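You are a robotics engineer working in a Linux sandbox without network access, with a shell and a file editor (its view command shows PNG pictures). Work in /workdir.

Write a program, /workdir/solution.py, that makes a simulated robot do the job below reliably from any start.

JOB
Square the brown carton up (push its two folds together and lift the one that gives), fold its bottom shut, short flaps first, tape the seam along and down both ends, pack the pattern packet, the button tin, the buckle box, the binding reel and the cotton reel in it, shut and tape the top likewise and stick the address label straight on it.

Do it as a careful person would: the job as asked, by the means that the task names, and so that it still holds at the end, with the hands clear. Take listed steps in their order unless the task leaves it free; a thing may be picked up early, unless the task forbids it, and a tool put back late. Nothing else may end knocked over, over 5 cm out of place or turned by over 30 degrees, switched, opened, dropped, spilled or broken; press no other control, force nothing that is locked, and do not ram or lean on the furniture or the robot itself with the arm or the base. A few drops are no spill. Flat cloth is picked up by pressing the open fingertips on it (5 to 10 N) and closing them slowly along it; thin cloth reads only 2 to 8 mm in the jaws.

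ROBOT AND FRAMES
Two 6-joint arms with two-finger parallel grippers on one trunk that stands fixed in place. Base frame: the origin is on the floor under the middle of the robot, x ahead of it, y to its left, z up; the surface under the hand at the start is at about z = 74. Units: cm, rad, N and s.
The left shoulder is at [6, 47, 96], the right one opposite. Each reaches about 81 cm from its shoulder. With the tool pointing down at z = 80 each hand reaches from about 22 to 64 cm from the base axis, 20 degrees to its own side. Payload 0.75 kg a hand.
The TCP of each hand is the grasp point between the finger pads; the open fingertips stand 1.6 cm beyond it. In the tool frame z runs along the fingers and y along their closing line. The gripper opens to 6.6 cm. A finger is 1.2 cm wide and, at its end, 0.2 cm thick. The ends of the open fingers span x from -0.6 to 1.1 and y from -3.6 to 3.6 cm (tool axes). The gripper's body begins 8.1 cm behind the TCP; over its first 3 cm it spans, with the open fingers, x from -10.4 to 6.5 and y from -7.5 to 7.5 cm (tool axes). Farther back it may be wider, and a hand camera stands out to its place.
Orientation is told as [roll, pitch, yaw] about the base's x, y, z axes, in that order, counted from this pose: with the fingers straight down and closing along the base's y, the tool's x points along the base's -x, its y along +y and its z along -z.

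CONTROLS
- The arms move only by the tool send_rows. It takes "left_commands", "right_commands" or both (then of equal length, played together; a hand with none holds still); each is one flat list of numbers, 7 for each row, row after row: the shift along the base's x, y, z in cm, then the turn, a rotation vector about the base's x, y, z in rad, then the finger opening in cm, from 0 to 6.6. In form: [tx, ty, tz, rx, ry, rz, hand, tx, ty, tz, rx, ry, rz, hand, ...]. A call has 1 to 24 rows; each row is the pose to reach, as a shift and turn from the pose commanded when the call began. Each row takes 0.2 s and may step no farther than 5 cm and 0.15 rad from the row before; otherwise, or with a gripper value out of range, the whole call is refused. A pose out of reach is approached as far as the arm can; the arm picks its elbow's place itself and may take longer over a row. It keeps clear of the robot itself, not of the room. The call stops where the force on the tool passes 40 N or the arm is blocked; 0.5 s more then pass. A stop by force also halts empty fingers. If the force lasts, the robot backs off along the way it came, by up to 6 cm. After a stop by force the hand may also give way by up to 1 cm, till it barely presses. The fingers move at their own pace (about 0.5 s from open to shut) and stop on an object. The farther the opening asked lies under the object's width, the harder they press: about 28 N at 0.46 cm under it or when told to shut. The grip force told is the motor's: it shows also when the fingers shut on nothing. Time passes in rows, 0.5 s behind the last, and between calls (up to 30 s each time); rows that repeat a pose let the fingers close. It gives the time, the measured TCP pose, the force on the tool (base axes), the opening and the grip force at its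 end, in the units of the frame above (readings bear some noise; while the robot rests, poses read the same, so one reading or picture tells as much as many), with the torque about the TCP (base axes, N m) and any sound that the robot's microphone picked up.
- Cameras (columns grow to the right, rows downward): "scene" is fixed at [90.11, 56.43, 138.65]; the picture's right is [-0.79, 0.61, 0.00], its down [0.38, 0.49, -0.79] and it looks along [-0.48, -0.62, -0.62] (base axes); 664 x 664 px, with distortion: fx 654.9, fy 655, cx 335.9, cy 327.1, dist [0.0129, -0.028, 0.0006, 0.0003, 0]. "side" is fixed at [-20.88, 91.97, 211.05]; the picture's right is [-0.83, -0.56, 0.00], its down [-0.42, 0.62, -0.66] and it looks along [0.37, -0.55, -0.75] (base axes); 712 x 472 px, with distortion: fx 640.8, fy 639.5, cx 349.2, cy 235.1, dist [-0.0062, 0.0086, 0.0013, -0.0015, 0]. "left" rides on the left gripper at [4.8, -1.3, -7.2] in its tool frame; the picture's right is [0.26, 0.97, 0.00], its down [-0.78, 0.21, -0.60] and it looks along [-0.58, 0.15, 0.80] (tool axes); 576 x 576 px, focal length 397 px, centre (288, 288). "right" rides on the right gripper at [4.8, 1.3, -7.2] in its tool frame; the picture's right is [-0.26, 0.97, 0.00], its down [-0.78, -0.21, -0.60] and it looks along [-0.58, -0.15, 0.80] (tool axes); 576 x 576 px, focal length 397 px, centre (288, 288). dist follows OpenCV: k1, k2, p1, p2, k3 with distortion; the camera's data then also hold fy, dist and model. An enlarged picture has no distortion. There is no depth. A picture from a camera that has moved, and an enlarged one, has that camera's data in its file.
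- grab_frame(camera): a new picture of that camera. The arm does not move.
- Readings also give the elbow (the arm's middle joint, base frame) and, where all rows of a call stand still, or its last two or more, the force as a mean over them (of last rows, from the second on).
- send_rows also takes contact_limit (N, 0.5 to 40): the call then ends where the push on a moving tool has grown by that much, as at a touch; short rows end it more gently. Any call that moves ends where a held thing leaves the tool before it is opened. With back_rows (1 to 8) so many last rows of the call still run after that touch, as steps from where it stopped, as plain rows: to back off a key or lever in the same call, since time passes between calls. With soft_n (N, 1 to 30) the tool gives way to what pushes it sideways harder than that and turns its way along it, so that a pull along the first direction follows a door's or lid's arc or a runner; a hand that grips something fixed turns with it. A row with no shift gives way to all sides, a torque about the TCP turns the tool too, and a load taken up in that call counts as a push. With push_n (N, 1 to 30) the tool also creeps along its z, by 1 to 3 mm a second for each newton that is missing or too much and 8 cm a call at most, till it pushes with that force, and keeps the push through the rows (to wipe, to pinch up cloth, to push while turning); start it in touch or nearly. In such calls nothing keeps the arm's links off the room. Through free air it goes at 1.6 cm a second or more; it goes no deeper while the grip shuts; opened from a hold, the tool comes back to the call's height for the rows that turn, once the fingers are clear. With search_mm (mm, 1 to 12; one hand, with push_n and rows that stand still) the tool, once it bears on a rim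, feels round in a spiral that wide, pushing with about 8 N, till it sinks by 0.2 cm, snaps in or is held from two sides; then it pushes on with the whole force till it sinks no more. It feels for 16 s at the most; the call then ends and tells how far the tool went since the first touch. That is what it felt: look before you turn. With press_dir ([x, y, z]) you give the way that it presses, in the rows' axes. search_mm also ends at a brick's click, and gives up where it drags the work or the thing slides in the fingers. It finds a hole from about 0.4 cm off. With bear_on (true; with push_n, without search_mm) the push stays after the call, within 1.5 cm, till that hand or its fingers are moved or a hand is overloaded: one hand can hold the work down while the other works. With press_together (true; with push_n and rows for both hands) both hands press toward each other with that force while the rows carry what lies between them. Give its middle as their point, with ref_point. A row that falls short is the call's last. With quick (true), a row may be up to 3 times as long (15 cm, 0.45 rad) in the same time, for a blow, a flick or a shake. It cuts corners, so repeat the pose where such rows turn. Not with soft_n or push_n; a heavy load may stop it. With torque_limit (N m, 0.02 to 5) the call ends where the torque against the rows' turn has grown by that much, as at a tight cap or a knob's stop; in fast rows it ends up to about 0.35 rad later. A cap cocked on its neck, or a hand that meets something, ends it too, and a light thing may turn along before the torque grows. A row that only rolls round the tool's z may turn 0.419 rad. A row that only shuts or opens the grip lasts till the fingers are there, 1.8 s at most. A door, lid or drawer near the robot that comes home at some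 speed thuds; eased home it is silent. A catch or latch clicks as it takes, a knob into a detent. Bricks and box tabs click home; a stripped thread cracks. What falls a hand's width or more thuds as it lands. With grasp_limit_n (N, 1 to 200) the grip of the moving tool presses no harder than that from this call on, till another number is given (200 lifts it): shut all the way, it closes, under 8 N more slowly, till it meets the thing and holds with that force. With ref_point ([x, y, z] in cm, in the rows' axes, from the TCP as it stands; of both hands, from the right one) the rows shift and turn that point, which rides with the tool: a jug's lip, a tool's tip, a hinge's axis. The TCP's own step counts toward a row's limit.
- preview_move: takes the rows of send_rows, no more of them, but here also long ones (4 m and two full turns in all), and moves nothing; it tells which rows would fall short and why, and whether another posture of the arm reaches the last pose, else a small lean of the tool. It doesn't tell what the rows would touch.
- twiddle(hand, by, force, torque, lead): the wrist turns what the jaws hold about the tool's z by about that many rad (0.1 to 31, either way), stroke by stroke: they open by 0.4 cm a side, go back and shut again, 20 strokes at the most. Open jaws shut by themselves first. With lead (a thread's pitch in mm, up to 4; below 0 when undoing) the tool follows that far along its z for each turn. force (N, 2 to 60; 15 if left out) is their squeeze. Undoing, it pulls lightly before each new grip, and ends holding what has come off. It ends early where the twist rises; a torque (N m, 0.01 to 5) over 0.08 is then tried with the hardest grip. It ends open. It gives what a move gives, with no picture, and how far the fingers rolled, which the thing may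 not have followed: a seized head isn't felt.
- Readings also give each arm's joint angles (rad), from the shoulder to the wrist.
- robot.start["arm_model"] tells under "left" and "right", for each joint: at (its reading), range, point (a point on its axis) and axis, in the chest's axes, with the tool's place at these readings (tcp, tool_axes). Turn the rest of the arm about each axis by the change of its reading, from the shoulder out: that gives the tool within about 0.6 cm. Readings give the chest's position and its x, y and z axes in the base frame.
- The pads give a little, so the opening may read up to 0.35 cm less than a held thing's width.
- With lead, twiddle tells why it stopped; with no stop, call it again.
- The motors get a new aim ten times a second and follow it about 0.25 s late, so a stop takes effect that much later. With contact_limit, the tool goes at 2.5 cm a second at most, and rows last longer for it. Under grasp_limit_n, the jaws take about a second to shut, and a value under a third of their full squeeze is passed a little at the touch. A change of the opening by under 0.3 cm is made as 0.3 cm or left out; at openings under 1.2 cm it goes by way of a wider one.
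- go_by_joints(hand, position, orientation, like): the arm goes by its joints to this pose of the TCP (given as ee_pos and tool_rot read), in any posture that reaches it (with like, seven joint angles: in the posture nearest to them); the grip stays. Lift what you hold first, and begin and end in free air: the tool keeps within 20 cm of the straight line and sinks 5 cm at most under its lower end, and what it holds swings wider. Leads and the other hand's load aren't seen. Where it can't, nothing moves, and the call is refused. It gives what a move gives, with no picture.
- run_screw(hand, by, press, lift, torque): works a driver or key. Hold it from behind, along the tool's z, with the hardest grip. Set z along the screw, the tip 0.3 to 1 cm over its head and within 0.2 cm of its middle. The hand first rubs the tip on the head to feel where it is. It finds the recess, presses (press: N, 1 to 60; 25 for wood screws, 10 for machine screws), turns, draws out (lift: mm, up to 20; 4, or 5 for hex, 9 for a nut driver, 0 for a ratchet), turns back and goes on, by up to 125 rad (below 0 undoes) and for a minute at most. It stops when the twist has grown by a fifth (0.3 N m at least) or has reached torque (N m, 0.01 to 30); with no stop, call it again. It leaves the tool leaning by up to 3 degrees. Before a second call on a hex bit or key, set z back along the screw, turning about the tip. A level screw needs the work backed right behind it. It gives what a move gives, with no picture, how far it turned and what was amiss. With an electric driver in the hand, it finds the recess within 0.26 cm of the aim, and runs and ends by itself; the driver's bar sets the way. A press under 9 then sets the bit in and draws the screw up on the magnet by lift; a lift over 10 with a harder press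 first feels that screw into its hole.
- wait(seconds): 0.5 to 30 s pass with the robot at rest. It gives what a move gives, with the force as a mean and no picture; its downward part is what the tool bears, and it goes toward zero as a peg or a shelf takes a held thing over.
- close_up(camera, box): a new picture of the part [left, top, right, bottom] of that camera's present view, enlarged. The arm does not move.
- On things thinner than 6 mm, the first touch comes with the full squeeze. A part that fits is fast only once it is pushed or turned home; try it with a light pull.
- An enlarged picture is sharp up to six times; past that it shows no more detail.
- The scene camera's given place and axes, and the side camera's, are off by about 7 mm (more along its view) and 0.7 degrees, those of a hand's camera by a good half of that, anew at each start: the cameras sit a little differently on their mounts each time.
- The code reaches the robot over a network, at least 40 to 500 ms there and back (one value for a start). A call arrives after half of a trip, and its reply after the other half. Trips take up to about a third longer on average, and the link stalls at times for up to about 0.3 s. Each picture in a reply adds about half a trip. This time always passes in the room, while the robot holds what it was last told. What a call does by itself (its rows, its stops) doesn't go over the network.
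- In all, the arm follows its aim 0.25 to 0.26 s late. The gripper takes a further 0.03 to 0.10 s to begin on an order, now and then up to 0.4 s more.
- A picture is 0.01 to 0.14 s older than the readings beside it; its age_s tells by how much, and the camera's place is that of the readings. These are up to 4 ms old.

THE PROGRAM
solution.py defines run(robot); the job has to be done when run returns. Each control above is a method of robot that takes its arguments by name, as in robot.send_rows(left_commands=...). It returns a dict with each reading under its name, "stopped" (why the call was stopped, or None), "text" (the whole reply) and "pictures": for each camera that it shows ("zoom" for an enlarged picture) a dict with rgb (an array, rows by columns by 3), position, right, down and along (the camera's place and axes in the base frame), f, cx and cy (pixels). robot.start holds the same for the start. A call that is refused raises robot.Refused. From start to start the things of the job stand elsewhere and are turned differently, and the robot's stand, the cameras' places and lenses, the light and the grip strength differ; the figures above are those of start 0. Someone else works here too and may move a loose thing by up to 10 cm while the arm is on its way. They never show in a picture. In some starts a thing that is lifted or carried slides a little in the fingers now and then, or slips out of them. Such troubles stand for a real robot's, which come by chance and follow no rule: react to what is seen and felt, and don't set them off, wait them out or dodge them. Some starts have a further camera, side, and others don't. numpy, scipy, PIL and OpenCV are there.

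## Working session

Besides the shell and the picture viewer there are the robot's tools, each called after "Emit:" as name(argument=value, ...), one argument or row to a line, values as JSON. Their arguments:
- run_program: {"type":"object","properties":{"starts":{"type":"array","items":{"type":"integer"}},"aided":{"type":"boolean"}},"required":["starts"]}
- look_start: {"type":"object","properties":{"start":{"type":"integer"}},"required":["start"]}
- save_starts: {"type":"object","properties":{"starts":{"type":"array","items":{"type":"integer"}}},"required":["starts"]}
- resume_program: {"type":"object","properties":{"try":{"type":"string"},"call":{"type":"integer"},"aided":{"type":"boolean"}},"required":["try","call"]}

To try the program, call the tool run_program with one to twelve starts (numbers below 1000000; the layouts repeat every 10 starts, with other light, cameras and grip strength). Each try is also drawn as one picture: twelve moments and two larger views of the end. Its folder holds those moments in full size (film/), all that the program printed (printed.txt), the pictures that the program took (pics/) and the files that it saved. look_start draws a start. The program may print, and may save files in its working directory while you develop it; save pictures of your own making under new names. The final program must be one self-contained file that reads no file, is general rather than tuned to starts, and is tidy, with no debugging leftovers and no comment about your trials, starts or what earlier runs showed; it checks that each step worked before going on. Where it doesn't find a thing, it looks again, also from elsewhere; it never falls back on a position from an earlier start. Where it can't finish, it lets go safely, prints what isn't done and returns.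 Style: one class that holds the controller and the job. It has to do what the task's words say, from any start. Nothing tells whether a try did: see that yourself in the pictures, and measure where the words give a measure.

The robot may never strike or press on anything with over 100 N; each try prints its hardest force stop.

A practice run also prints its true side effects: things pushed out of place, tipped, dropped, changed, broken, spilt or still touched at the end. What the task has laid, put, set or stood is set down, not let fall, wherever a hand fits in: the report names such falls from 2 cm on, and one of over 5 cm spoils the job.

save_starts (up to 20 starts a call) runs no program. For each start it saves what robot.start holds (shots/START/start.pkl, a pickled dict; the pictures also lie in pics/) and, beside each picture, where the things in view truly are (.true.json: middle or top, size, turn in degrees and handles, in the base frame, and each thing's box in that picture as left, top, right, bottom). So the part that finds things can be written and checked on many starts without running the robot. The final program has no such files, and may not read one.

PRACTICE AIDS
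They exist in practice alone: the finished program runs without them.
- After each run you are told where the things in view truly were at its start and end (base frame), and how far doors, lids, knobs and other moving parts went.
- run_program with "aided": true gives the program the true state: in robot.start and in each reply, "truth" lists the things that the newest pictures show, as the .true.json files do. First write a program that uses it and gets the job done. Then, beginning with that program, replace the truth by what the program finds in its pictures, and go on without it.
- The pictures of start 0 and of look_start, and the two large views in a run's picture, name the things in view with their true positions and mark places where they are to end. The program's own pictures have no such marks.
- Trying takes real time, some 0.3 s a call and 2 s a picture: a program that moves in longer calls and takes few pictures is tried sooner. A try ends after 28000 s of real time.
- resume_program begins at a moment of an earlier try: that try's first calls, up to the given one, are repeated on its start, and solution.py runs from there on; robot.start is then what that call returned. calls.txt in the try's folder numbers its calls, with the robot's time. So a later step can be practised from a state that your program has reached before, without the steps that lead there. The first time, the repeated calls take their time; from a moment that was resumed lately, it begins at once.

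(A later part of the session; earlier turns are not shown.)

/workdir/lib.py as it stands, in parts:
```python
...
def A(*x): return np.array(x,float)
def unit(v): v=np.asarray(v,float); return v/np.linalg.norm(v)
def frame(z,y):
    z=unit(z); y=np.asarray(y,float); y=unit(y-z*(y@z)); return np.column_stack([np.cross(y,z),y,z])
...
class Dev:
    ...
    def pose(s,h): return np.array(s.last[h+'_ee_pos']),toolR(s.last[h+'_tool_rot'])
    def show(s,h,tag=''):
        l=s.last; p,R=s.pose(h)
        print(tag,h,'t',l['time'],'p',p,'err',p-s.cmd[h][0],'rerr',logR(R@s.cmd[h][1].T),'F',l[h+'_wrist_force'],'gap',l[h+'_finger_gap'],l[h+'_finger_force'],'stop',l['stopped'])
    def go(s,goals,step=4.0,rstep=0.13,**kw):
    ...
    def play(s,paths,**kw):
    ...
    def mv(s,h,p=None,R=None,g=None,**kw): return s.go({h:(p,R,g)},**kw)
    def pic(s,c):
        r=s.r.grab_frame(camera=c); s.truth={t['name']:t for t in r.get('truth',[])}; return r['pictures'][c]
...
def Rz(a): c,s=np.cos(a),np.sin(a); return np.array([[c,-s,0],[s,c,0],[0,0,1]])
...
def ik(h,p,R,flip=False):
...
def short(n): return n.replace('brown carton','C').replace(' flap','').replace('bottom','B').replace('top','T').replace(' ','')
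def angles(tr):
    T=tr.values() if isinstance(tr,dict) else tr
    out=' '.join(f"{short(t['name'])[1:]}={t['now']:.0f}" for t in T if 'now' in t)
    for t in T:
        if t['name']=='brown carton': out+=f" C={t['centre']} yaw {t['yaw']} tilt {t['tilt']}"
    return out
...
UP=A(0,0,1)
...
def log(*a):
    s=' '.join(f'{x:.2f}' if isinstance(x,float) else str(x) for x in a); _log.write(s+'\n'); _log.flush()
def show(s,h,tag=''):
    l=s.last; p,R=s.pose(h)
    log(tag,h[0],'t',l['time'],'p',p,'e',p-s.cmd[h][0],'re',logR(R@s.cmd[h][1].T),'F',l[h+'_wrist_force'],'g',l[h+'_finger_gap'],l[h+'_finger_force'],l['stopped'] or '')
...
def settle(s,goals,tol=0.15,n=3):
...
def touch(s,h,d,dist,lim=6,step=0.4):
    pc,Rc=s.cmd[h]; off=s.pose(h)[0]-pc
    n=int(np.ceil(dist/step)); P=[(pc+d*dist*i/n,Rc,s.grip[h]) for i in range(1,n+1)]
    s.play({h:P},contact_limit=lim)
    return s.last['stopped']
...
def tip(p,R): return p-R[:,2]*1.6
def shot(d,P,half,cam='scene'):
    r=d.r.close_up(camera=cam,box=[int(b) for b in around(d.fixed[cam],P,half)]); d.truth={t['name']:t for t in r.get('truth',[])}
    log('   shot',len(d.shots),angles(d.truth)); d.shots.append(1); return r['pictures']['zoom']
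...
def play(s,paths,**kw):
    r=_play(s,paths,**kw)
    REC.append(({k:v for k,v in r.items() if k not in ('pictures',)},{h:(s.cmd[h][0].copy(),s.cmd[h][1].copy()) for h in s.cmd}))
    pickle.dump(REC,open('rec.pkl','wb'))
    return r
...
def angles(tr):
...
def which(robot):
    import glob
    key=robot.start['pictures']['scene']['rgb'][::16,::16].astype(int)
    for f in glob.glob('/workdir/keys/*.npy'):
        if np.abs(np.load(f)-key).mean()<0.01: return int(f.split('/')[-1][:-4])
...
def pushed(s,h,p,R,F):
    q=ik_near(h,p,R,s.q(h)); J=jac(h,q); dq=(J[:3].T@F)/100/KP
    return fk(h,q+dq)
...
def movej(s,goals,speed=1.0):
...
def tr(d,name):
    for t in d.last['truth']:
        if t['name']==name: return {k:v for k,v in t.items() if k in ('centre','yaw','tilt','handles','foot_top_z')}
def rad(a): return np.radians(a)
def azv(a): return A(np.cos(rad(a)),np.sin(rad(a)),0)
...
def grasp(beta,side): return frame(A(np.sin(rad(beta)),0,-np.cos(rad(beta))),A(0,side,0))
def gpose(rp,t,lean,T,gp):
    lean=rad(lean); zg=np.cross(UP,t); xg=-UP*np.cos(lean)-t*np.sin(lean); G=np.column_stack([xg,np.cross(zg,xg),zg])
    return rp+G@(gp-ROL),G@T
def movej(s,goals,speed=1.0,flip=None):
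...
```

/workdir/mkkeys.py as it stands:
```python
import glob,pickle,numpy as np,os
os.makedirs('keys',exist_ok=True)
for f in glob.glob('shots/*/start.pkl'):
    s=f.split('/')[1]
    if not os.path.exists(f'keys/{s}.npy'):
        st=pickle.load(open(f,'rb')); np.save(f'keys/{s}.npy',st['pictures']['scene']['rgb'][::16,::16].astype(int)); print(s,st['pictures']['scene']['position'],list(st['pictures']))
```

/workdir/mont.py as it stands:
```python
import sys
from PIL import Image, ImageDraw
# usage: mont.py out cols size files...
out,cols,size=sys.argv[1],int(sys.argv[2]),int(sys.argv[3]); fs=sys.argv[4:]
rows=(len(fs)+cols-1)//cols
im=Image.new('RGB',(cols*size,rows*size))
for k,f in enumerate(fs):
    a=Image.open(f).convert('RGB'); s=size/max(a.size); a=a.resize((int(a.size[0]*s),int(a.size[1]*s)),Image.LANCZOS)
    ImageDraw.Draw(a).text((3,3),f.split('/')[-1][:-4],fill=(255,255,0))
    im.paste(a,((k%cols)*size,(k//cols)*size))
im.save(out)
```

Emit:
run_program(
  starts=[3,13,23,33],
  aided=true,
)

```text
start 3: the program ran to its end; ended at 65 s after 38 calls; force stops 0; side effects: tape gun is still touched; picture: runs/011_start3/film.png
truly, at the start (base frame, cm): brown carton middle [43.0, 3.5, 74.2], turned -90.0 degrees; pattern packet middle [67.8, 29.9, 75.9], turned -129.0 degrees; brown carton inside top [38.5, 3.5, 81.8], turned -90.0 degrees; button tin middle [64.1, 39.5, 76.1], turned -133.0 degrees; buckle box middle [58.0, 32.9, 76.0], turned -141.0 degrees; binding reel middle [57.8, 45.4, 76.0], turned -133.0 degrees; cotton reel middle [51.7, 38.8, 77.4], turned -133.0 degrees; address label middle [47.5, -45.8, 82.4], turned -90.0 degrees; brown carton back bottom flap middle [34.1, -11.5, 75.1], turned to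 0.0 degrees (shut 90.0, open 0.0); brown carton back wall middle [43.0, -11.5, 75.1], turned to 178.0 degrees (shut 90.0, open 0.0); brown carton front bottom flap middle [34.1, 3.5, 74.2], turned to 0.0 degrees (shut 90.0, open 0.0); brown carton left bottom flap middle [34.5, 7.0, 74.8], turned to 0.0 degrees (shut 90.0, open 0.0); brown carton left wall middle [43.0, 7.0, 74.8], turned to 2.0 degrees (shut 90.0, open 0.0); brown carton back top flap middle [51.9, -11.5, 75.1], turned to 0.0 degrees (shut 90.0, open 0.0); brown carton front top flap middle [51.9, 3.5, 74.2], turned to 0.0 degrees (shut 90.0, open 0.0); brown carton left top flap middle [51.5, 7.0, 74.8], turned to 0.0 degrees (shut 90.0, open 0.0)
truly, at the end (base frame, cm): brown carton middle [43.3, 3.3, 74.2], turned -91.0 degrees; pattern packet middle [67.8, 29.9, 75.9], turned -129.0 degrees; brown carton inside top [38.8, 3.4, 81.8], turned -91.0 degrees; button tin middle [64.1, 39.5, 76.1], turned -133.0 degrees; buckle box middle [58.0, 32.9, 76.0], turned -141.0 degrees; binding reel middle [57.8, 45.4, 76.0], turned -133.0 degrees; cotton reel middle [51.7, 38.8, 77.4], turned -133.0 degrees; address label middle [47.5, -45.8, 82.4], turned -90.0 degrees; brown carton left wall middle [43.3, 6.8, 74.8], turned to 2.0 degrees (shut 90.0, open 0.0); brown carton left top flap middle [51.8, 6.7, 74.8], turned to 0.0 degrees (shut 90.0, open 0.0); red tape gun middle [50.8, -18.3, 92.2], turned 153.0 degrees; brown carton front top flap middle [52.2, 3.2, 74.2], turned to 0.1 degrees (shut 90.0, open 0.0); brown carton left bottom flap middle [34.8, 7.0, 74.8], turned to 0.0 degrees (shut 90.0, open 0.0); brown carton front bottom flap middle [34.4, 3.5, 74.2], turned to 0.1 degrees (shut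 90.0, open 0.0); brown carton back top flap middle [51.9, -11.8, 75.1], turned to 0.3 degrees (shut 90.0, open 0.0); brown carton back wall middle [43.0, -11.7, 75.1], turned to 178.0 degrees (shut 90.0, open 0.0)
truly, parts that move: brown carton back bottom flap turns from 90 (shut) to 0 (open) degrees: 0 at the start, 0 to 0 on the way, 0 at the end; brown carton back wall turns from 90 (shut) to 0 (open) degrees: 178 at the start, 178 to 178 on the way, 178 at the end; brown carton front bottom flap turns from 90 (shut) to 0 (open) degrees: 0 at the start, 0 to 0.1 on the way, 0.1 at the end; brown carton left bottom flap turns from 90 (shut) to 0 (open) degrees: 0 at the start, 0 to 0 on the way, 0 at the end; brown carton left wall turns from 90 (shut) to 0 (open) degrees: 2 at the start, 2 to 2 on the way, 2 at the end; brown carton back top flap turns from 90 (shut) to 0 (open) degrees: 0 at the start, 0 to 0.5 on the way, 0.3 at the end; brown carton front top flap turns from 90 (shut) to 0 (open) degrees: 0 at the start, 0 to 0.1 on the way, 0.1 at the end; brown carton left top flap turns from 90 (shut) to 0 (open) degrees: 0 at the start, 0 to 0 on the way, 0 at the end

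start 13: the program ran to its end; ended at 41 s after 29 calls; force stops 0; side effects: none; picture: runs/011_start13/film.png
truly, at the start (base frame, cm): brown carton middle [43.0, 3.5, 74.2], turned -90.0 degrees; pattern packet middle [67.8, 29.9, 75.9], turned -129.0 degrees; brown carton inside top [38.5, 3.5, 81.8], turned -90.0 degrees; button tin middle [64.1, 39.5, 76.1], turned -133.0 degrees; buckle box middle [58.0, 32.9, 76.0], turned -141.0 degrees; binding reel middle [57.9, 45.4, 76.0], turned -133.0 degrees; cotton reel middle [51.7, 38.8, 77.4], turned -133.0 degrees; address label middle [47.5, -45.8, 82.4], turned -90.0 degrees; brown carton back bottom flap middle [34.1, -11.5, 75.1], turned to 0.0 degrees (shut 90.0, open 0.0); brown carton back wall middle [43.0, -11.5, 75.1], turned to 178.0 degrees (shut 90.0, open 0.0); brown carton front bottom flap middle [34.1, 3.5, 74.2], turned to 0.0 degrees (shut 90.0, open 0.0); brown carton left bottom flap middle [34.5, 7.0, 74.8], turned to 0.0 degrees (shut 90.0, open 0.0); brown carton left wall middle [43.0, 7.0, 74.8], turned to 2.0 degrees (shut 90.0, open 0.0); brown carton back top flap middle [51.9, -11.5, 75.1], turned to 0.0 degrees (shut 90.0, open 0.0); brown carton front top flap middle [51.9, 3.5, 74.2], turned to 0.0 degrees (shut 90.0, open 0.0); brown carton left top flap middle [51.5, 7.0, 74.8], turned to 0.0 degrees (shut 90.0, open 0.0)
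truly, at the end (base frame, cm): brown carton middle [42.1, 11.7, 74.2], turned -88.0 degrees; pattern packet middle [67.8, 29.9, 75.9], turned -129.0 degrees; brown carton inside top [37.7, 11.6, 81.8], turned -88.0 degrees; button tin middle [64.1, 39.5, 76.1], turned -133.0 degrees; buckle box middle [58.0, 32.9, 76.0], turned -141.0 degrees; binding reel middle [57.9, 45.4, 76.0], turned -133.0 degrees; cotton reel middle [51.7, 38.8, 77.4], turned -133.0 degrees; address label middle [47.5, -45.8, 82.4], turned -90.0 degrees; brown carton left wall middle [42.0, 16.6, 78.8], turned to 34.3 degrees (shut 90.0, open 0.0); brown carton left top flap middle [50.5, 16.9, 78.8], turned to 0.0 degrees (shut 90.0, open 0.0); brown carton left bottom flap middle [33.5, 16.4, 78.8], turned to 0.0 degrees (shut 90.0, open 0.0); brown carton right wall middle [42.7, -5.6, 78.4], turned to 34.3 degrees (shut 90.0, open 0.0); brown carton back wall middle [42.5, -0.7, 83.0], turned to 145.7 degrees (shut 90.0, open 0.0); brown carton right bottom flap middle [34.2, -5.8, 78.4], turned to -0.0 degrees (shut 90.0, open 0.0); brown carton back bottom flap middle [33.6, -0.9, 83.0], turned to 0.0 degrees (shut 90.0, open 0.0); brown carton right top flap middle [51.1, -5.3, 78.4], turned to -0.0 degrees (shut 90.0, open 0.0)
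truly, parts that move: brown carton back bottom flap turns from 90 (shut) to 0 (open) degrees: 0 at the start, 0 to 0 on the way, 0 at the end; brown carton back wall turns from 90 (shut) to 0 (open) degrees: 178 at the start, 86.7 to 178 on the way, 145.7 at the end; brown carton front bottom flap turns from 90 (shut) to 0 (open) degrees: 0 at the start, 0 to 0.1 on the way, 0.1 at the end; brown carton left bottom flap turns from 90 (shut) to 0 (open) degrees: 0 at the start, 0 to 0 on the way, 0 at the end; brown carton left wall turns from 90 (shut) to 0 (open) degrees: 2 at the start, 2 to 93.3 on the way, 34.3 at the end; brown carton back top flap turns from 90 (shut) to 0 (open) degrees: 0 at the start, 0 to 0 on the way, 0 at the end; brown carton front top flap turns from 90 (shut) to 0 (open) degrees: 0 at the start, 0 to 0.1 on the way, 0.1 at the end; brown carton left top flap turns from 90 (shut) to 0 (open) degrees: 0 at the start, 0 to 0 on the way, 0 at the end

start 23: the program ran to its end; ended at 62 s after 37 calls; force stops 0; side effects: tape gun is still touched; picture: runs/011_start23/film.png
truly, at the start (base frame, cm): brown carton middle [43.0, 3.5, 74.2], turned -90.0 degrees; pattern packet middle [67.8, 29.9, 75.9], turned -129.0 degrees; brown carton inside top [38.5, 3.5, 81.8], turned -90.0 degrees; button tin middle [64.1, 39.5, 76.1], turned -133.0 degrees; buckle box middle [58.0, 32.9, 76.0], turned -141.0 degrees; binding reel middle [57.8, 45.4, 76.0], turned -133.0 degrees; cotton reel middle [51.7, 38.8, 77.4], turned -133.0 degrees; address label middle [47.5, -45.8, 82.4], turned -90.0 degrees; brown carton back bottom flap middle [34.1, -11.5, 75.1], turned to 0.0 degrees (shut 90.0, open 0.0); brown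 carton back wall middle [43.0, -11.5, 75.1], turned to 178.0 degrees (shut 90.0, open 0.0); brown carton front bottom flap middle [34.1, 3.5, 74.2], turned to 0.0 degrees (shut 90.0, open 0.0); brown carton left bottom flap middle [34.5, 7.0, 74.8], turned to 0.0 degrees (shut 90.0, open 0.0); brown carton left wall middle [43.0, 7.0, 74.8], turned to 2.0 degrees (shut 90.0, open 0.0); brown carton back top flap middle [51.9, -11.5, 75.1], turned to 0.0 degrees (shut 90.0, open 0.0); brown carton front top flap middle [51.9, 3.5, 74.2], turned to 0.0 degrees (shut 90.0, open 0.0); brown carton left top flap middle [51.5, 7.0, 74.8], turned to 0.0 degrees (shut 90.0, open 0.0)
truly, at the end (base frame, cm): brown carton middle [43.3, 3.3, 74.2], turned -91.0 degrees; pattern packet middle [67.8, 29.9, 75.9], turned -129.0 degrees; brown carton inside top [38.8, 3.4, 81.8], turned -91.0 degrees; button tin middle [64.1, 39.5, 76.1], turned -133.0 degrees; buckle box middle [58.0, 32.9, 76.0], turned -141.0 degrees; binding reel middle [57.8, 45.4, 76.0], turned -133.0 degrees; cotton reel middle [51.7, 38.8, 77.4], turned -133.0 degrees; address label middle [47.5, -45.8, 82.4], turned -90.0 degrees; brown carton left wall middle [43.3, 6.8, 74.8], turned to 2.0 degrees (shut 90.0, open 0.0); brown carton left top flap middle [51.8, 6.7, 74.8], turned to 0.0 degrees (shut 90.0, open 0.0); red tape gun middle [53.9, -19.3, 92.9], turned 150.0 degrees; brown carton front top flap middle [52.1, 3.2, 74.2], turned to 0.1 degrees (shut 90.0, open 0.0); brown carton left bottom flap middle [34.8, 7.0, 74.8], turned to 0.0 degrees (shut 90.0, open 0.0); brown carton front bottom flap middle [34.4, 3.5, 74.2], turned to 0.1 degrees (shut 90.0, open 0.0); brown carton back wall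 middle [43.0, -11.7, 75.1], turned to 178.0 degrees (shut 90.0, open 0.0); brown carton back top flap middle [51.9, -11.8, 75.1], turned to 0.4 degrees (shut 90.0, open 0.0)
truly, parts that move: brown carton back bottom flap turns from 90 (shut) to 0 (open) degrees: 0 at the start, 0 to 0 on the way, 0 at the end; brown carton back wall turns from 90 (shut) to 0 (open) degrees: 178 at the start, 178 to 178 on the way, 178 at the end; brown carton front bottom flap turns from 90 (shut) to 0 (open) degrees: 0 at the start, 0 to 0.1 on the way, 0.1 at the end; brown carton left bottom flap turns from 90 (shut) to 0 (open) degrees: 0 at the start, 0 to 0 on the way, 0 at the end; brown carton left wall turns from 90 (shut) to 0 (open) degrees: 2 at the start, 2 to 2 on the way, 2 at the end; brown carton back top flap turns from 90 (shut) to 0 (open) degrees: 0 at the start, 0 to 0.6 on the way, 0.4 at the end; brown carton front top flap turns from 90 (shut) to 0 (open) degrees: 0 at the start, 0 to 0.1 on the way, 0.1 at the end; brown carton left top flap turns from 90 (shut) to 0 (open) degrees: 0 at the start, 0 to 0 on the way, 0 at the end

start 33: the program ran to its end; ended at 48 s after 29 calls; force stops 0; side effects: none; picture: runs/011_start33/film.png
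truly, at the start (base frame, cm): brown carton middle [43.0, 3.5, 74.2], turned -90.0 degrees; pattern packet middle [67.8, 29.9, 75.9], turned -129.0 degrees; brown carton inside top [38.5, 3.5, 81.8], turned -90.0 degrees; button tin middle [64.1, 39.5, 76.1], turned -133.0 degrees; buckle box middle [58.0, 32.9, 76.0], turned -141.0 degrees; binding reel middle [57.8, 45.4, 76.0], turned -133.0 degrees; cotton reel middle [51.7, 38.8, 77.4], turned -133.0 degrees; address label middle [47.5, -45.8, 82.4], turned -90.0 degrees; brown carton back bottom flap middle [34.1, -11.5, 75.1], turned to 0.0 degrees (shut 90.0, open 0.0); brown carton back wall middle [43.0, -11.5, 75.1], turned to 178.0 degrees (shut 90.0, open 0.0); brown carton front bottom flap middle [34.1, 3.5, 74.2], turned to 0.0 degrees (shut 90.0, open 0.0); brown carton left bottom flap middle [34.5, 7.0, 74.8], turned to 0.0 degrees (shut 90.0, open 0.0); brown carton left wall middle [43.0, 7.0, 74.8], turned to 2.0 degrees (shut 90.0, open 0.0); brown carton back top flap middle [51.9, -11.5, 75.1], turned to 0.0 degrees (shut 90.0, open 0.0); brown carton front top flap middle [51.9, 3.5, 74.2], turned to 0.0 degrees (shut 90.0, open 0.0); brown carton left top flap middle [51.5, 7.0, 74.8], turned to 0.0 degrees (shut 90.0, open 0.0)
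truly, at the end (base frame, cm): brown carton middle [41.7, 12.0, 74.2], turned -89.0 degrees; pattern packet middle [67.8, 29.9, 75.9], turned -129.0 degrees; brown carton inside top [37.2, 11.9, 81.8], turned -89.0 degrees; button tin middle [64.1, 39.5, 76.1], turned -133.0 degrees; buckle box middle [58.0, 32.9, 76.0], turned -141.0 degrees; binding reel middle [57.8, 45.4, 76.0], turned -133.0 degrees; cotton reel middle [51.7, 38.8, 77.4], turned -133.0 degrees; address label middle [47.5, -45.8, 82.4], turned -90.0 degrees; brown carton left wall middle [41.6, 17.0, 78.9], turned to 35.3 degrees (shut 90.0, open 0.0); brown carton left top flap middle [50.1, 17.2, 78.9], turned to 0.0 degrees (shut 90.0, open 0.0); brown carton left bottom flap middle [33.1, 16.9, 78.9], turned to 0.0 degrees (shut 90.0, open 0.0); brown carton right wall middle [41.9, -5.2, 78.6], turned to 35.3 degrees (shut 90.0, open 0.0); brown carton back wall middle [41.9, -0.2, 83.2], turned to 144.7 degrees (shut 90.0, open 0.0); brown carton right top flap middle [50.4, -5.1, 78.5], turned to -0.0 degrees (shut 90.0, open 0.0); brown carton right bottom flap middle [33.5, -5.3, 78.5], turned to -0.0 degrees (shut 90.0, open 0.0); brown carton back top flap middle [50.7, -0.1, 83.2], turned to 0.0 degrees (shut 90.0, open 0.0)
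truly, parts that move: brown carton back bottom flap turns from 90 (shut) to 0 (open) degrees: 0 at the start, 0 to 0 on the way, 0 at the end; brown carton back wall turns from 90 (shut) to 0 (open) degrees: 178 at the start, 86.7 to 178 on the way, 144.7 at the end; brown carton front bottom flap turns from 90 (shut) to 0 (open) degrees: 0 at the start, 0 to 0.6 on the way, 0.6 at the end; brown carton left bottom flap turns from 90 (shut) to 0 (open) degrees: 0 at the start, 0 to 0 on the way, 0 at the end; brown carton left wall turns from 90 (shut) to 0 (open) degrees: 2 at the start, 2 to 93.3 on the way, 35.3 at the end; brown carton back top flap turns from 90 (shut) to 0 (open) degrees: 0 at the start, 0 to 0 on the way, 0 at the end; brown carton front top flap turns from 90 (shut) to 0 (open) degrees: 0 at the start, 0 to 0.1 on the way, 0.1 at the end; brown carton left top flap turns from 90 (shut) to 0 (open) degrees: 0 at the start, 0 to 0 on the way, 0 at the end
```

```bash
cd /workdir; cut -c1-170 runs/011_start13/log.txt; cut -c1-170 runs/011_start3/log.txt; grep -v "^ r\|shot" runs/011_start23/log.txt | cut -c1-170; python3 mont.py v/m.png 4 400 $(ls runs/011_start3/pics/*.png | grep -v /000_) $(ls runs/011_start13/pics/*.png | grep -v /000_ | tail -2)
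```

```text
start 13
touch l t 8 p [42.65 21.94 75.61] e [0. 0. 0.] F [-3  1 -1] g 3.99  the force on the tool changed
touch r t 10 p [ 43.1  -24.25  75.8 ] e [0. 0. 0.] F [-2  0  0] g 4.00  the force on the tool changed
slid r t 12 p [ 43.14 -18.29  75.93] e [ 0.04 -0.54  0.13] F [-5 -6  2] g 4.00 
   shot 0 th=2.0 B[b0 l0] T[f0 b0 l0] C=[42.2, 8.9, 74.2] yaw -86.0 tilt 0
touch r t 16 p [ 43.33 -20.37  76.11] e [0. 0. 0.] F [ 0  1 -1] g 3.98  the force on the tool changed
seek l t 17 p [42.86 20.66 75.77] e [0.21 1.22 0.16] F [-8 11  5] g 4.00 
 r t 17 p [ 43.5  -19.15  76.11] e [ 0.17 -1.28  0.  ] F [-6 -9  3] g 4.00 
th=2.0 B[f0 b0 l0] T[f0 l0] C=[42.2, 8.4, 74.2] yaw -87.0 tilt 0
F14 l t 19 p [42.96 20.61 75.71] e [ 1.29  3.38 -0.95] F [ 6 10  1] g 4.00 
 r t 19 p [ 43.51 -19.25  76.16] e [ 1.57 -3.21 -0.69] F [  5 -13   0] g 4.00 
th=2.0 B[f0 b0 l0] T[f0 l0] C=[42.3, 8.3, 74.2] yaw -87.0 tilt 0
F16 l t 21 p [42.91 20.54 75.69] e [ 1.37  3.84 -1.23] F [ 5 10 -3] g 4.00 
 r t 21 p [ 43.24 -19.25  77.39] e [ 1.65 -3.59 -1.4 ] F [  6 -12  -5] g 4.00 
th=5.7 B[f0 b0 l0] T[f0 l0] C=[42.3, 8.2, 74.2] yaw -87.0 tilt 0
F18 l t 22 p [42.93 20.26 75.68] e [ 1.51  4.09 -1.53] F [ 5 12 -4] g 4.00 
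 r t 22 p [ 42.92 -19.22  79.42] e [ 1.69 -3.92 -1.26] F [  3 -14  -3] g 4.00 
th=13.3 B[f0 b0 l0] T[f0 l0] C=[42.2, 7.9, 74.2] yaw -87.0 tilt 0
   shot 1 th=13.3 B[b0 l0] T[f0 l0 r-0] C=[42.2, 7.9, 74.2] yaw -87.0 tilt 0
F24 l t 24 p [42.91 20.27 75.68] e [ 2.09  5.57 -2.04] F [ 5 18 -6] g 4.00 
 r t 24 p [ 42.88 -19.2   79.47] e [ 2.49 -5.14 -1.4 ] F [  1 -22  -1] g 4.00 
th=13.4 B[b0 l0] T[f0 l0 r-0] C=[42.2, 7.9, 74.2] yaw -87.0 tilt 0
   shot 2 th=13.4 B[b0 l0] T[f0 l0 r-0] C=[42.2, 7.9, 74.2] yaw -87.0 tilt 0
F10 l t 25 p [42.89 20.4  75.72] e [ 0.74  2.25 -0.89] F [ 5  6 -2] g 4.00 
 r t 25 p [ 43.44 -18.86  80.46] e [ 1.24 -2.62 -0.97] F [ 8 -8 -2] g 4.00 
th=17.6 B[b0 l0] T[f0 l0 r-0] C=[42.2, 8.0, 74.2] yaw -87.0 tilt 0
F7 l t 26 p [42.73 20.5  75.53] e [ 0.28  1.23 -0.86] F [ 6  2 -2] g 4.00 
 r t 26 p [ 43.29 -18.09  82.4 ] e [ 0.76 -2.24 -1.2 ] F [ 3 -8 -1] g 4.00 
th=25.7 B[b0 l0] T[f0 l0 r-0] C=[42.1, 8.1, 74.2] yaw -88.0 tilt 0
F5 l t 28 p [42.83 21.13 75.52] e [ 0.26  0.88 -0.58] F [ 5  3 -3] g 4.00 
 r t 28 p [ 43.34 -15.9   85.01] e [ 0.61 -1.9  -1.11] F [ 0 -8 -2] g 4.00 
th=38.0 B[b0 l0] T[f0 b0 l0 r-0] C=[42.4, 8.7, 74.3] yaw -88.0 tilt 1
   shot 3 th=38.1 B[l0 r-0] T[f0 l0 r-0] C=[42.4, 8.7, 74.3] yaw -88.0 tilt 1
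F5 l t 29 p [43.33 21.66 76.09] e [0.76 1.06 0.15] F [1 6 2] g 4.00 
 r t 29 p [ 43.94 -12.9   87.65] e [ 1.28 -1.88 -0.37] F [ -3 -11   7] g 4.05 
th=53.9 B[l0 r-0] T[f0 l0 r-0] C=[42.9, 9.3, 74.7] yaw -87.0 tilt 3
F5 l t 31 p [43.39 21.7  76.04] e [0.77 1.03 0.08] F [1 5 2] g 3.99 
 r t 31 p [43.76 -8.85 90.16] e [ 1.18 -1.32  1.03] F [ -4 -10  10] g 4.00 
th=72.9 B[l0 r-0] T[f0 l0 r-0] C=[43.0, 9.3, 74.7] yaw -88.0 tilt 3
F5 l t 32 p [43.4  21.61 76.09] e [0.73 0.87 0.13] F [0 5 2] g 3.99 
 r t 32 p [43.54 -4.09 91.14] e [ 1.04 -0.31  1.77] F [-3 -6 10] g 3.98 
th=93.0 B[l0 r-0] T[f0 l0 r-0] C=[43.0, 9.2, 74.8] yaw -88.0 tilt 3
   shot 4 th=93.3 B[b0 l0] T[f0 b0 l0 r-0] C=[43.0, 9.1, 74.8] yaw -88.0 tilt 3
th=54.5 B[b0 l0] T[f0 b0 l0 r-0] C=[42.1, 11.7, 74.2] yaw -88.0 tilt 0
th=34.3 B[b0 l0] T[f0 b0 l0 r-0] C=[42.1, 11.7, 74.2] yaw -88.0 tilt 0
   shot 5 th=34.3 B[b0 l0] T[f0 b0 l0 r-0] C=[42.1, 11.7, 74.2] yaw -88.0 tilt 0
start 3
 r t 14 p [ 40.   -36.43  77.82] e [-0.37 -0.23  0.88] F [-2 -1  5] g 6.60 
grip r t 15 p [ 40.13 -36.37  77.87] e [-0.24 -0.17  0.93] F [-2  0  4] g 2.20 
{'centre': [44.7, -32.2, 77.8], 'yaw': 9.0, 'tilt': 0, 'foot_top_z': [74.9, 80.7], 'handles': [[35.7, -35.5, 77.8]]}
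lift r t 17 p [ 39.55 -36.59  81.53] e [-0.49 -0.23 -0.27] F [  5   1 -12] g 2.17 
{'centre': [44.1, -32.4, 81.0], 'yaw': 12.0, 'tilt': 5, 'foot_top_z': [76.8, 85.3], 'handles': [[35.3, -36.0, 81.8]]}
lift r t 20 p [ 39.68 -36.57 102.6 ] e [-0.36 -0.21 -1.2 ] F [ 1  1 -9] g 2.17 
   shot 0 th=2.0 B[l0] T[f0 l0] C=[43.0, 3.5, 74.2] yaw -90.0 tilt 0
{'centre': [45.0, -33.4, 102.3], 'yaw': 10.0, 'tilt': 8, 'foot_top_z': [97.3, 107.3], 'handles': [[36.1, -36.6, 103.4]]}
53 [ 0.74  0.07  1.64 -0.22  0.7  -0.34]
upright r t 28 p [ 45.49 -14.84 106.29] e [-0.16 -0.35 -0.78] F [-6 -6 -8] g 2.17 
   shot 1 th=2.0 B[f0 l0] T[f0 l0] C=[43.0, 3.5, 74.2] yaw -90.0 tilt 0
{'centre': [48.7, -16.6, 102.1], 'yaw': -39.0, 'tilt': 84, 'foot_top_z': [85.4, 118.8], 'handles': [[43.9, -13.2, 109.6]]}
   shot 2 th=2.0 B[f0 l0] T[f0 b0 l0] C=[43.2, 3.3, 74.2] yaw -90.0 tilt 0
touch r t 40 p [ 45.47 -14.8   95.46] e [0. 0. 0.] F [ 0  0 -2] g 2.17  the force on the tool changed
{'centre': [48.6, -16.2, 91.3], 'yaw': -35.0, 'tilt': 85, 'foot_top_z': [74.7, 108.0], 'handles': [[43.5, -13.0, 98.7]]}
the tool's z of: [3.316, -2.793]
chest position: [-0.01, 0.0, 96.0]
chest axes: [[1.0, 0.0, 0.0001], [0.0, 1.0, 0.0], [-0.0001, 0.0, 1.0]]
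stopped in row 9 (right hand): the force on the tool changed by as much as was asked; the commanded pose now lies on the row's line, as far along as the tool got
down r t 41 p [ 45.44 -14.8   95.46] e [-0.03  0.    0.5 ] F [1 0 3] g 2.17 
   shot 3 th=2.0 B[f0 l0] T[f0 b0 l0] C=[43.2, 3.3, 74.2] yaw -90.0 tilt 0
roll r t 43 p [ 43.4  -13.5   95.46] e [ 0.53 -0.2   0.5 ] F [7 4 2] g 2.17 
{'centre': [46.5, -14.9, 91.3], 'yaw': -35.0, 'tilt': 85, 'foot_top_z': [74.7, 108.0], 'handles': [[41.4, -11.7, 98.7]]}
roll r t 45 p [ 40.83 -11.97  95.44] e [ 0.56 -0.17  0.48] F [5 5 2] g 2.17 
{'centre': [43.9, -13.4, 91.3], 'yaw': -35.0, 'tilt': 85, 'foot_top_z': [74.7, 108.0], 'handles': [[38.8, -10.2, 98.7]]}
roll r t 47 p [ 38.13 -10.5   95.39] e [ 0.45 -0.2   0.43] F [6 4 3] g 2.17 
{'centre': [41.3, -11.9, 91.3], 'yaw': -34.0, 'tilt': 85, 'foot_top_z': [74.7, 108.0], 'handles': [[36.1, -8.7, 98.7]]}
roll r t 49 p [35.6  -9.03 95.4 ] e [ 0.52 -0.23  0.44] F [2 2 2] g 2.17 
{'centre': [38.7, -10.4, 91.3], 'yaw': -34.0, 'tilt': 86, 'foot_top_z': [74.7, 108.0], 'handles': [[33.6, -7.3, 98.7]]}
   shot 4 th=2.0 B[f0 b0 l0] T[f0 l0] C=[43.2, 3.3, 74.2] yaw -90.0 tilt 0
lean 0 r t 52 p [ 42.56 -12.87  96.86] e [0.28 0.09 1.52] F [-3 -2  6] g 2.17 
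{'centre': [43.9, -13.8, 91.0], 'yaw': -55.0, 'tilt': 88, 'foot_top_z': [75.0, 106.9], 'handles': [[41.9, -12.2, 100.1]]} None
lean -20 r t 54 p [ 47.48 -15.94  94.11] e [-0.24  0.16  1.04] F [-5 -1  5] g 2.27 
{'centre': [46.2, -15.7, 87.4], 'yaw': 155.0, 'tilt': 89, 'foot_top_z': [70.8, 104.0], 'handles': [[48.2, -16.5, 96.7]]} None
lean -40 r t 56 p [ 51.84 -18.3   90.28] e [-0.32  0.36  1.49] F [-8 -3 10] g 2.25 
{'centre': [48.7, -17.1, 83.9], 'yaw': 154.0, 'tilt': 90, 'foot_top_z': [68.4, 99.3], 'handles': [[53.3, -19.3, 91.9]]} None
lean -55 r t 58 p [ 55.27 -20.28  88.66] e [ 0.76 -0.26  4.1 ] F [-7 -6 25] g 2.30 
{'centre': [50.8, -18.1, 83.1], 'yaw': 153.0, 'tilt': 89, 'foot_top_z': [70.0, 96.2], 'handles': [[57.3, -21.3, 89.3]]} None
   shot 5 th=2.0 B[f0 l0] T[f0 b0 l0] C=[43.2, 3.3, 74.4] yaw -91.0 tilt 1
up r t 62 p [ 54.36 -20.33  88.95] e [-0.15 -0.31 -1.61] F [ 6  2 -7] g 2.25 
   shot 6 th=2.0 B[f0 l0] T[f0 b0 l0] C=[43.3, 3.3, 74.4] yaw -91.0 tilt 1
up r t 65 p [ 54.7  -20.31  98.12] e [ 0.19 -0.29 -2.44] F [ 3  1 -8] g 2.17 
   shot 7 th=2.0 B[f0 l0] T[f0 b0 l0] C=[43.3, 3.3, 74.2] yaw -91.0 tilt 0

right_finger_force: 33.0
right_joint angles: [0.18, 0.798, 0.0, 0.951, 1.072, 1.611, -0.548]
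right_elbow: [31.19, -42.39, 112.69]
right joints allow a turn about the tool's z of: [3.491, -2.443]
chest position: [0.01, 0.0, 96.0]
chest axes: [[1.0, 0.0, -0.0001], [0.0, 1.0, 0.0], [0.0001, 0.0, 1.0]]
start 23
grip r t 13 p [ 39.92 -36.36  77.75] e [-0.32  0.19  0.9 ] F [-2  1  4] g 2.18 
{'centre': [44.8, -33.3, 77.8], 'yaw': 13.0, 'tilt': 0, 'foot_top_z': [74.9, 80.7], 'handles': [[36.1, -37.2, 77.8]]}
lift r t 15 p [ 39.05 -36.65  81.48] e [-0.99 -0.29 -0.32] F [  0  -1 -10] g 2.18 
{'centre': [44.2, -33.9, 80.4], 'yaw': 11.0, 'tilt': 12, 'foot_top_z': [74.1, 86.6], 'handles': [[35.5, -37.3, 82.3]]}
lift r t 18 p [ 39.9  -36.47 102.88] e [-0.14 -0.11 -0.92] F [ 1  0 -8] g 2.18 
{'centre': [44.9, -34.3, 99.5], 'yaw': 6.0, 'tilt': 36, 'foot_top_z': [87.8, 111.3], 'handles': [[37.6, -36.8, 105.1]]}
36 [ 0.66 -0.01  1.87  0.28  0.29 -0.84]
upright r t 26 p [ 45.82 -14.5  106.01] e [ 0.17 -0.01 -1.06] F [ 7  4 -4] g 2.18 
{'centre': [49.1, -15.9, 101.2], 'yaw': -23.0, 'tilt': 90, 'foot_top_z': [84.7, 117.7], 'handles': [[43.8, -13.6, 108.7]]}
touch r t 37 p [ 45.87 -14.38  96.22] e [0. 0. 0.] F [ 0 -1  0] g 2.18  the force on the tool changed
{'centre': [49.0, -15.6, 91.3], 'yaw': -21.0, 'tilt': 90, 'foot_top_z': [74.8, 107.7], 'handles': [[43.4, -13.5, 98.7]]}
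the tool's z of: [5.411, -0.698]
chest position: [-0.0, -0.0, 96.0]
chest axes: [[1.0, 0.0, 0.0002], [0.0, 1.0, 0.0], [-0.0002, 0.0, 1.0]]
stopped in row 7 (right hand): the force on the tool changed by as much as was asked; the commanded pose now lies on the row's line, as far along as the tool got
down r t 38 p [ 46.01 -14.36  96.24] e [0.14 0.02 0.52] F [ 0 -1  1] g 2.18 
roll r t 40 p [ 43.87 -13.05  96.14] e [ 0.6  -0.17  0.42] F [4 3 1] g 2.18 
{'centre': [46.9, -14.3, 91.2], 'yaw': -21.0, 'tilt': 90, 'foot_top_z': [74.8, 107.7], 'handles': [[41.3, -12.1, 98.6]]}
roll r t 42 p [ 42.37 -11.97  96.74] e [ 1.7  -0.59  1.02] F [ 7 -1  9] g 2.18 
{'centre': [45.0, -13.2, 91.5], 'yaw': -20.0, 'tilt': 93, 'foot_top_z': [74.8, 108.1], 'handles': [[40.1, -11.2, 99.3]]}
roll r t 44 p [ 40.03 -10.85  96.28] e [ 1.95 -0.97  0.56] F [2 5 0] g 2.18 
{'centre': [43.1, -12.2, 91.3], 'yaw': -21.0, 'tilt': 90, 'foot_top_z': [74.8, 107.8], 'handles': [[37.7, -10.1, 98.8]]}
roll r t 45 p [ 39.21 -10.52  96.21] e [ 3.73 -2.14  0.49] F [ 4  5 -1] g 2.18 
{'centre': [42.4, -11.9, 91.3], 'yaw': -22.0, 'tilt': 89, 'foot_top_z': [74.8, 107.9], 'handles': [[36.9, -9.8, 98.8]]}
lean 0 r t 49 p [ 45.9  -14.46  97.49] e [ 3.22 -1.92  1.39] F [-4 -2  6] g 2.18 
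{'centre': [46.8, -14.9, 90.8], 'yaw': 23.0, 'tilt': 93, 'foot_top_z': [75.1, 106.5], 'handles': [[44.7, -14.4, 100.1]]} None
lean -20 r t 51 p [ 50.96 -17.43  94.85] e [ 2.84 -1.75  1.02] F [-6 -1  5] g 2.18 
{'centre': [49.3, -16.9, 87.6], 'yaw': 152.0, 'tilt': 91, 'foot_top_z': [71.0, 104.2], 'handles': [[51.0, -17.8, 97.0]]} None
lean -40 r t 53 p [ 55.2  -19.82  90.57] e [ 2.64 -1.58  1.02] F [-10  -2   6] g 2.18 
{'centre': [51.5, -18.2, 83.8], 'yaw': 153.0, 'tilt': 90, 'foot_top_z': [68.3, 99.4], 'handles': [[56.0, -20.5, 91.9]]} None
lean -55 r t 55 p [ 59.08 -21.97  88.58] e [ 4.17 -2.37  3.26] F [-4 -3 17] g 2.29 
{'centre': [54.0, -19.4, 83.0], 'yaw': 153.0, 'tilt': 89, 'foot_top_z': [70.2, 95.8], 'handles': [[60.6, -22.8, 89.0]]} None
up r t 58 p [ 57.89 -21.7   89.38] e [ 2.98 -2.1  -1.94] F [ 10   0 -10] g 2.18 
up r t 62 p [ 58.26 -21.71  98.9 ] e [ 3.35 -2.11 -2.42] F [ 1  0 -9] g 2.18 

right_finger_force: 33.0
right_joint angles: [0.119, 0.752, 0.0, 1.108, 1.278, 1.417, -0.7]
right_elbow: [30.71, -44.09, 113.78]
right joints allow a turn about the tool's z of: [3.665, -2.269]
chest position: [0.02, -0.0, 96.0]
chest axes: [[1.0, 0.0, -0.0001], [0.0, 1.0, 0.0], [0.0001, 0.0, 1.0]]
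```

View /workdir/v/m.png

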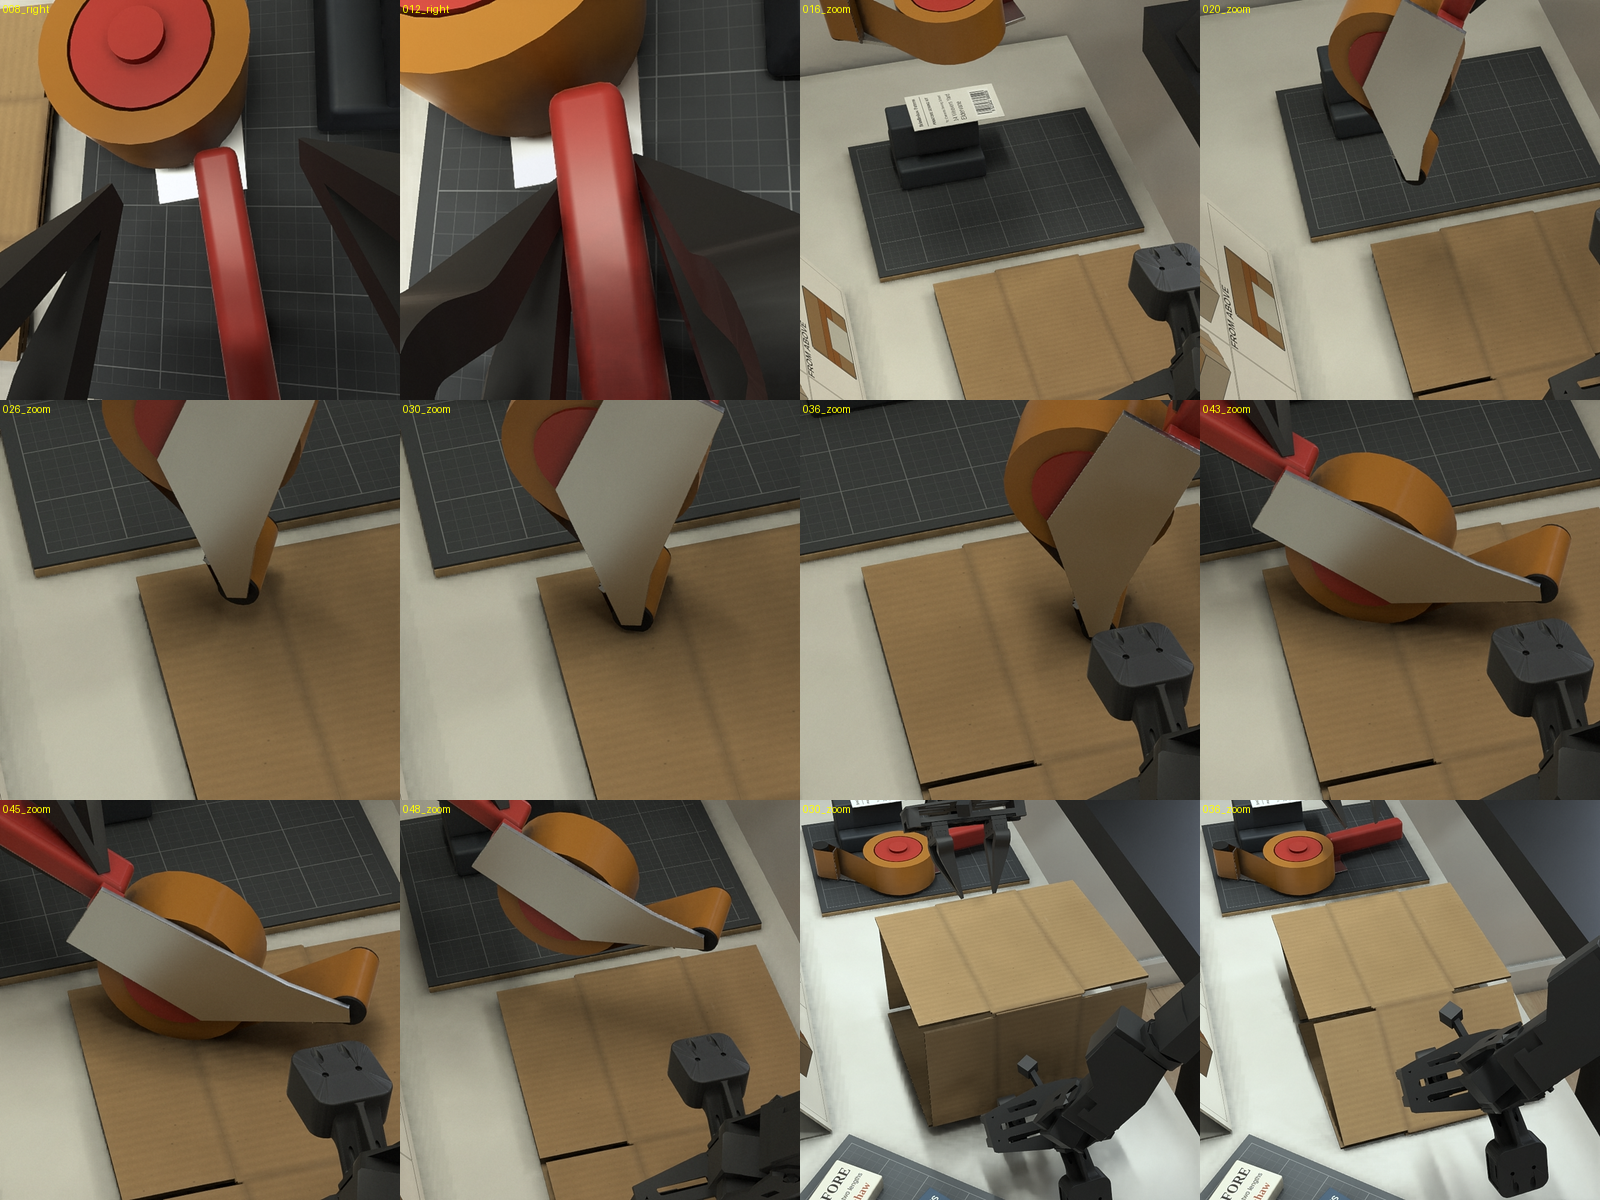

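Emit:
save_starts(
  starts=[19,29,39],
)

```text
shots/19: start.pkl, pics/000_scene.true.json, pics/000_right.true.json, pics/000_left.true.json, pics/000_side.true.json
shots/29: start.pkl, pics/000_scene.true.json, pics/000_right.true.json, pics/000_left.true.json, pics/000_side.true.json
shots/39: start.pkl, pics/000_scene.true.json, pics/000_right.true.json, pics/000_left.true.json, pics/000_side.true.json
```

```bash
cd /workdir
cat > exp.py <<'E'
def opening(d,tmax,shift):
    C=A(43,3.5,74); w=A(1,0,0); v=A(0,1,0); up=UP; g=6.6
    def RLf(a):
        n=-v; z=n*np.sin(rad(a))-up*np.cos(rad(a)); x=(n*np.cos(rad(a))+up*np.sin(rad(a)))
        return np.column_stack([x,np.cross(z,x),z])
    a=rad(20); RR=frame(v*np.sin(a)-up*np.cos(a),v); RL=RLf(0)
    rt=lambda p:p-RR[:,2]*1.6+RR[:,1]*3.3      # TCP for lower fingertip at p
    pr=C-v*27.3; pl=C+v*13
    d.movej({'left':(tip(pl+up*10,RL),RL,g),'right':(rt(pr+up*12),RR,g)})
    d.go({'left':(tip(pl+up*1.5,RL),RL,g),'right':(rt(pr+up*3),RR,g)})
    d.settle({'right':(rt(pr+up*1.8),RR)})
    for h in ('left','right'):
        d.touch(h,-up,4,lim=6); d.show(h,'touch')
    d.go({'left':(d.cmd['left'][0]-v*2.5,None,None),'right':(d.cmd['right'][0]+v*2.5,None,None)},step=0.5); d.show('left','seek'); d.show('right'); log(angles(d.last['truth']))
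    TL=d.pose('left')[0]+RL[:,2]*1.6; TR=d.pose('right')[0]+RR[:,2]*1.6-RR[:,1]*3.3
    log('span',TL-TR)
    def rtip(th):
        t=rad(th); top=0.7+15*np.sin(t); dep=np.interp(th,[0,30,55],[0.9,0.9,2.2])
        u=22+15*np.cos(t)+0.35-(dep-0.35)*np.tan(a)
        if th>50: u=max(u,22+(top-dep-0.35)/np.tan(t)+0.35/np.sin(t))
        return -v*u+up*(top-dep)
    H=TR-rtip(2); H[2]=TL[2]+0.0; dz=TR[2]-(H+rtip(2))[2]
    def poses(th,F,press=0):
        s=-v*shift*(1-np.cos(rad(min(th,80))))/(1-np.cos(rad(80)))
        pl=TL+s; pr=H+s+rtip(th)+up*(dz*max(0,1-th/40)-press); u=unit(pr-pl); RL=RLf(max(0,th-42))
        return d.pushed('left',tip(pl,RL),RL,u*F)+(g,),d.pushed('right',rt(pr),RR,-u*F)+(g,)
    def arc(L,both=True):
        P=[poses(*x) for x in L]; d.play({'left':[p[0] for p in P],'right':[p[1] for p in P]} if both else {'right':[p[1] for p in P]})
        if both: d.show('left',str(L[-1][0]))
        d.show('right',str(L[-1][0])); log(angles(d.last['truth']))
    d.shot(C-v*7+up*5,30)
    arc([(2,8),(2,11),(2,14)]); arc([(th,14) for th in range(4,17,2)]); arc([(th,np.interp(th,[16,35],[14,4])) for th in range(19,47,3)])
    arc([(th,4,np.interp(th,[60,80],[0,0.6])) for th in range(48,81,4)]); d.shot(C+up*7,25)
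    p,R=d.cmd['left']; d.mv('left',p+v*4+up*5,step=2); d.mv('left',p+v*16+up*18,RLf(10)); log(angles(d.last['truth']))
    for tm in tmax:
        arc([(th,0,0.6) for th in range(84,tm+1,4)],False); d.shot(C+up*7,25)
        arc([(th,0,0.4) for th in range(tm,79,-4)],False)
        p=d.cmd['right'][0]; d.mv('right',p+up*1.5-v*1,step=0.5); d.mv('right',p+up*4-v*8,step=1);  d.last=d.r.wait(seconds=2); log('free',angles(d.last['truth']))
    d.shot(C+up*7,25)
def takegun(d,b0=45):
    up=UP; N='red tape gun'
    R=frame(-up,A(0,1,0)); d.go({'right':(A(45,-42,100),R,6.6),'left':(A(40,30,100),None,None)}); d.pic('right'); t=d.truth[N]; log(t)
    c=A(*t['centre']); G=Rz(rad(t['yaw'])); R=G@grasp(b0,-1); gp=A(-4.7,-1.7,0); P=c+G@gp
    q=ik('right',P,R); log(q)
    R=Rz(-0.15)@R if q[3]>2.9 or q[3]<-2.9 else R; log(ik('right',P,R))
    d.movej({'right':(P+up*12,R,6.6)},flip=False); d.settle({'right':(P+up*6,R)}); d.settle({'right':(P,R)}); d.show('right')
    d.mv('right',g=0); d.pic('right'); log(tr(d,N))
    d.mv('right',P+up*4,step=1); d.mv('right',P+up*26,step=2); d.show('right','lift'); log(tr(d,N))
    return grasp(b0+(tr(d,N) or {'tilt':8})['tilt'],-1),gp
def gun(d,lean):
    up=UP; N='red tape gun'; T,gp=takegun(d)
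    t=azv(163); n=np.cross(up,t); M=A(40.8,-2.1,76.3)
    for k,(off,e,sg) in enumerate(((0,2.5,1),(7,4,1),(14,2.5,-1))):
        s0=M-t*8*sg+n*off
        p,Rt=gpose(s0+up*6,t,lean,T,gp); log(ik('right',p,Rt))
        d.movej({'right':(p+up*(8 if k==0 else 0),Rt,None)},0.6,flip=False)
        d.mv('right',gpose(s0+up*2.5,t,lean,T,gp)[0],step=1)
        d.touch('right',-up,6,lim=6); d.mv('right',d.cmd['right'][0]-up*e,step=0.5); d.show('right','down'); d.shot(s0+up*3,12); log(tr(d,N))
        for j in range(2):
            d.mv('right',d.cmd['right'][0]+t*7*sg,step=0.5); d.show('right','roll'); log(tr(d,N),[l for l in d.last['text'].split('\n') if 'ound' in l or 'hear' in l])
        d.mv('right',d.cmd['right'][0]+up*(e+5),step=0.7); d.show('right','up'); d.shot(M+n*off+up*3,16)
    log(list(d.last.keys())); log([t['name'] for t in d.last['truth'] if 'carton' not in t['name']])
def run(robot):
    S=which(robot); log('start',S)
    d=Dev(robot); d.fixed=robot.start['pictures']
    {13:lambda:opening(d,[124],8),33:lambda:opening(d,[144],8),9:lambda:gun(d,-12),19:lambda:gun(d,15),29:lambda:gun(d,45)}[S]()
E
cat lib.py exp.py > solution.py; python3 -c "import solution"
```

```text
(no output)
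```

```bash
cd /workdir && python3 mkkeys.py; ls keys | tr '\n' ' '; python3 mont.py v/m.png 4 380 shots/9/pics/000_scene.png shots/19/pics/000_scene.png shots/29/pics/000_scene.png shots/39/pics/000_scene.png
```

```text
39 [ 10.3   59.57 159.47] ['scene', 'right', 'left', 'side']
19 [-14.6   58.01 196.48] ['scene', 'right', 'left', 'side']
29 [  9.65  44.77 171.24] ['scene', 'right', 'left', 'side']
0.npy 1.npy 103.npy 113.npy 13.npy 19.npy 2.npy 23.npy 29.npy 3.npy 33.npy 39.npy 4.npy 43.npy 5.npy 53.npy 6.npy 63.npy 7.npy 73.npy 8.npy 83.npy 9.npy 93.npy 
```

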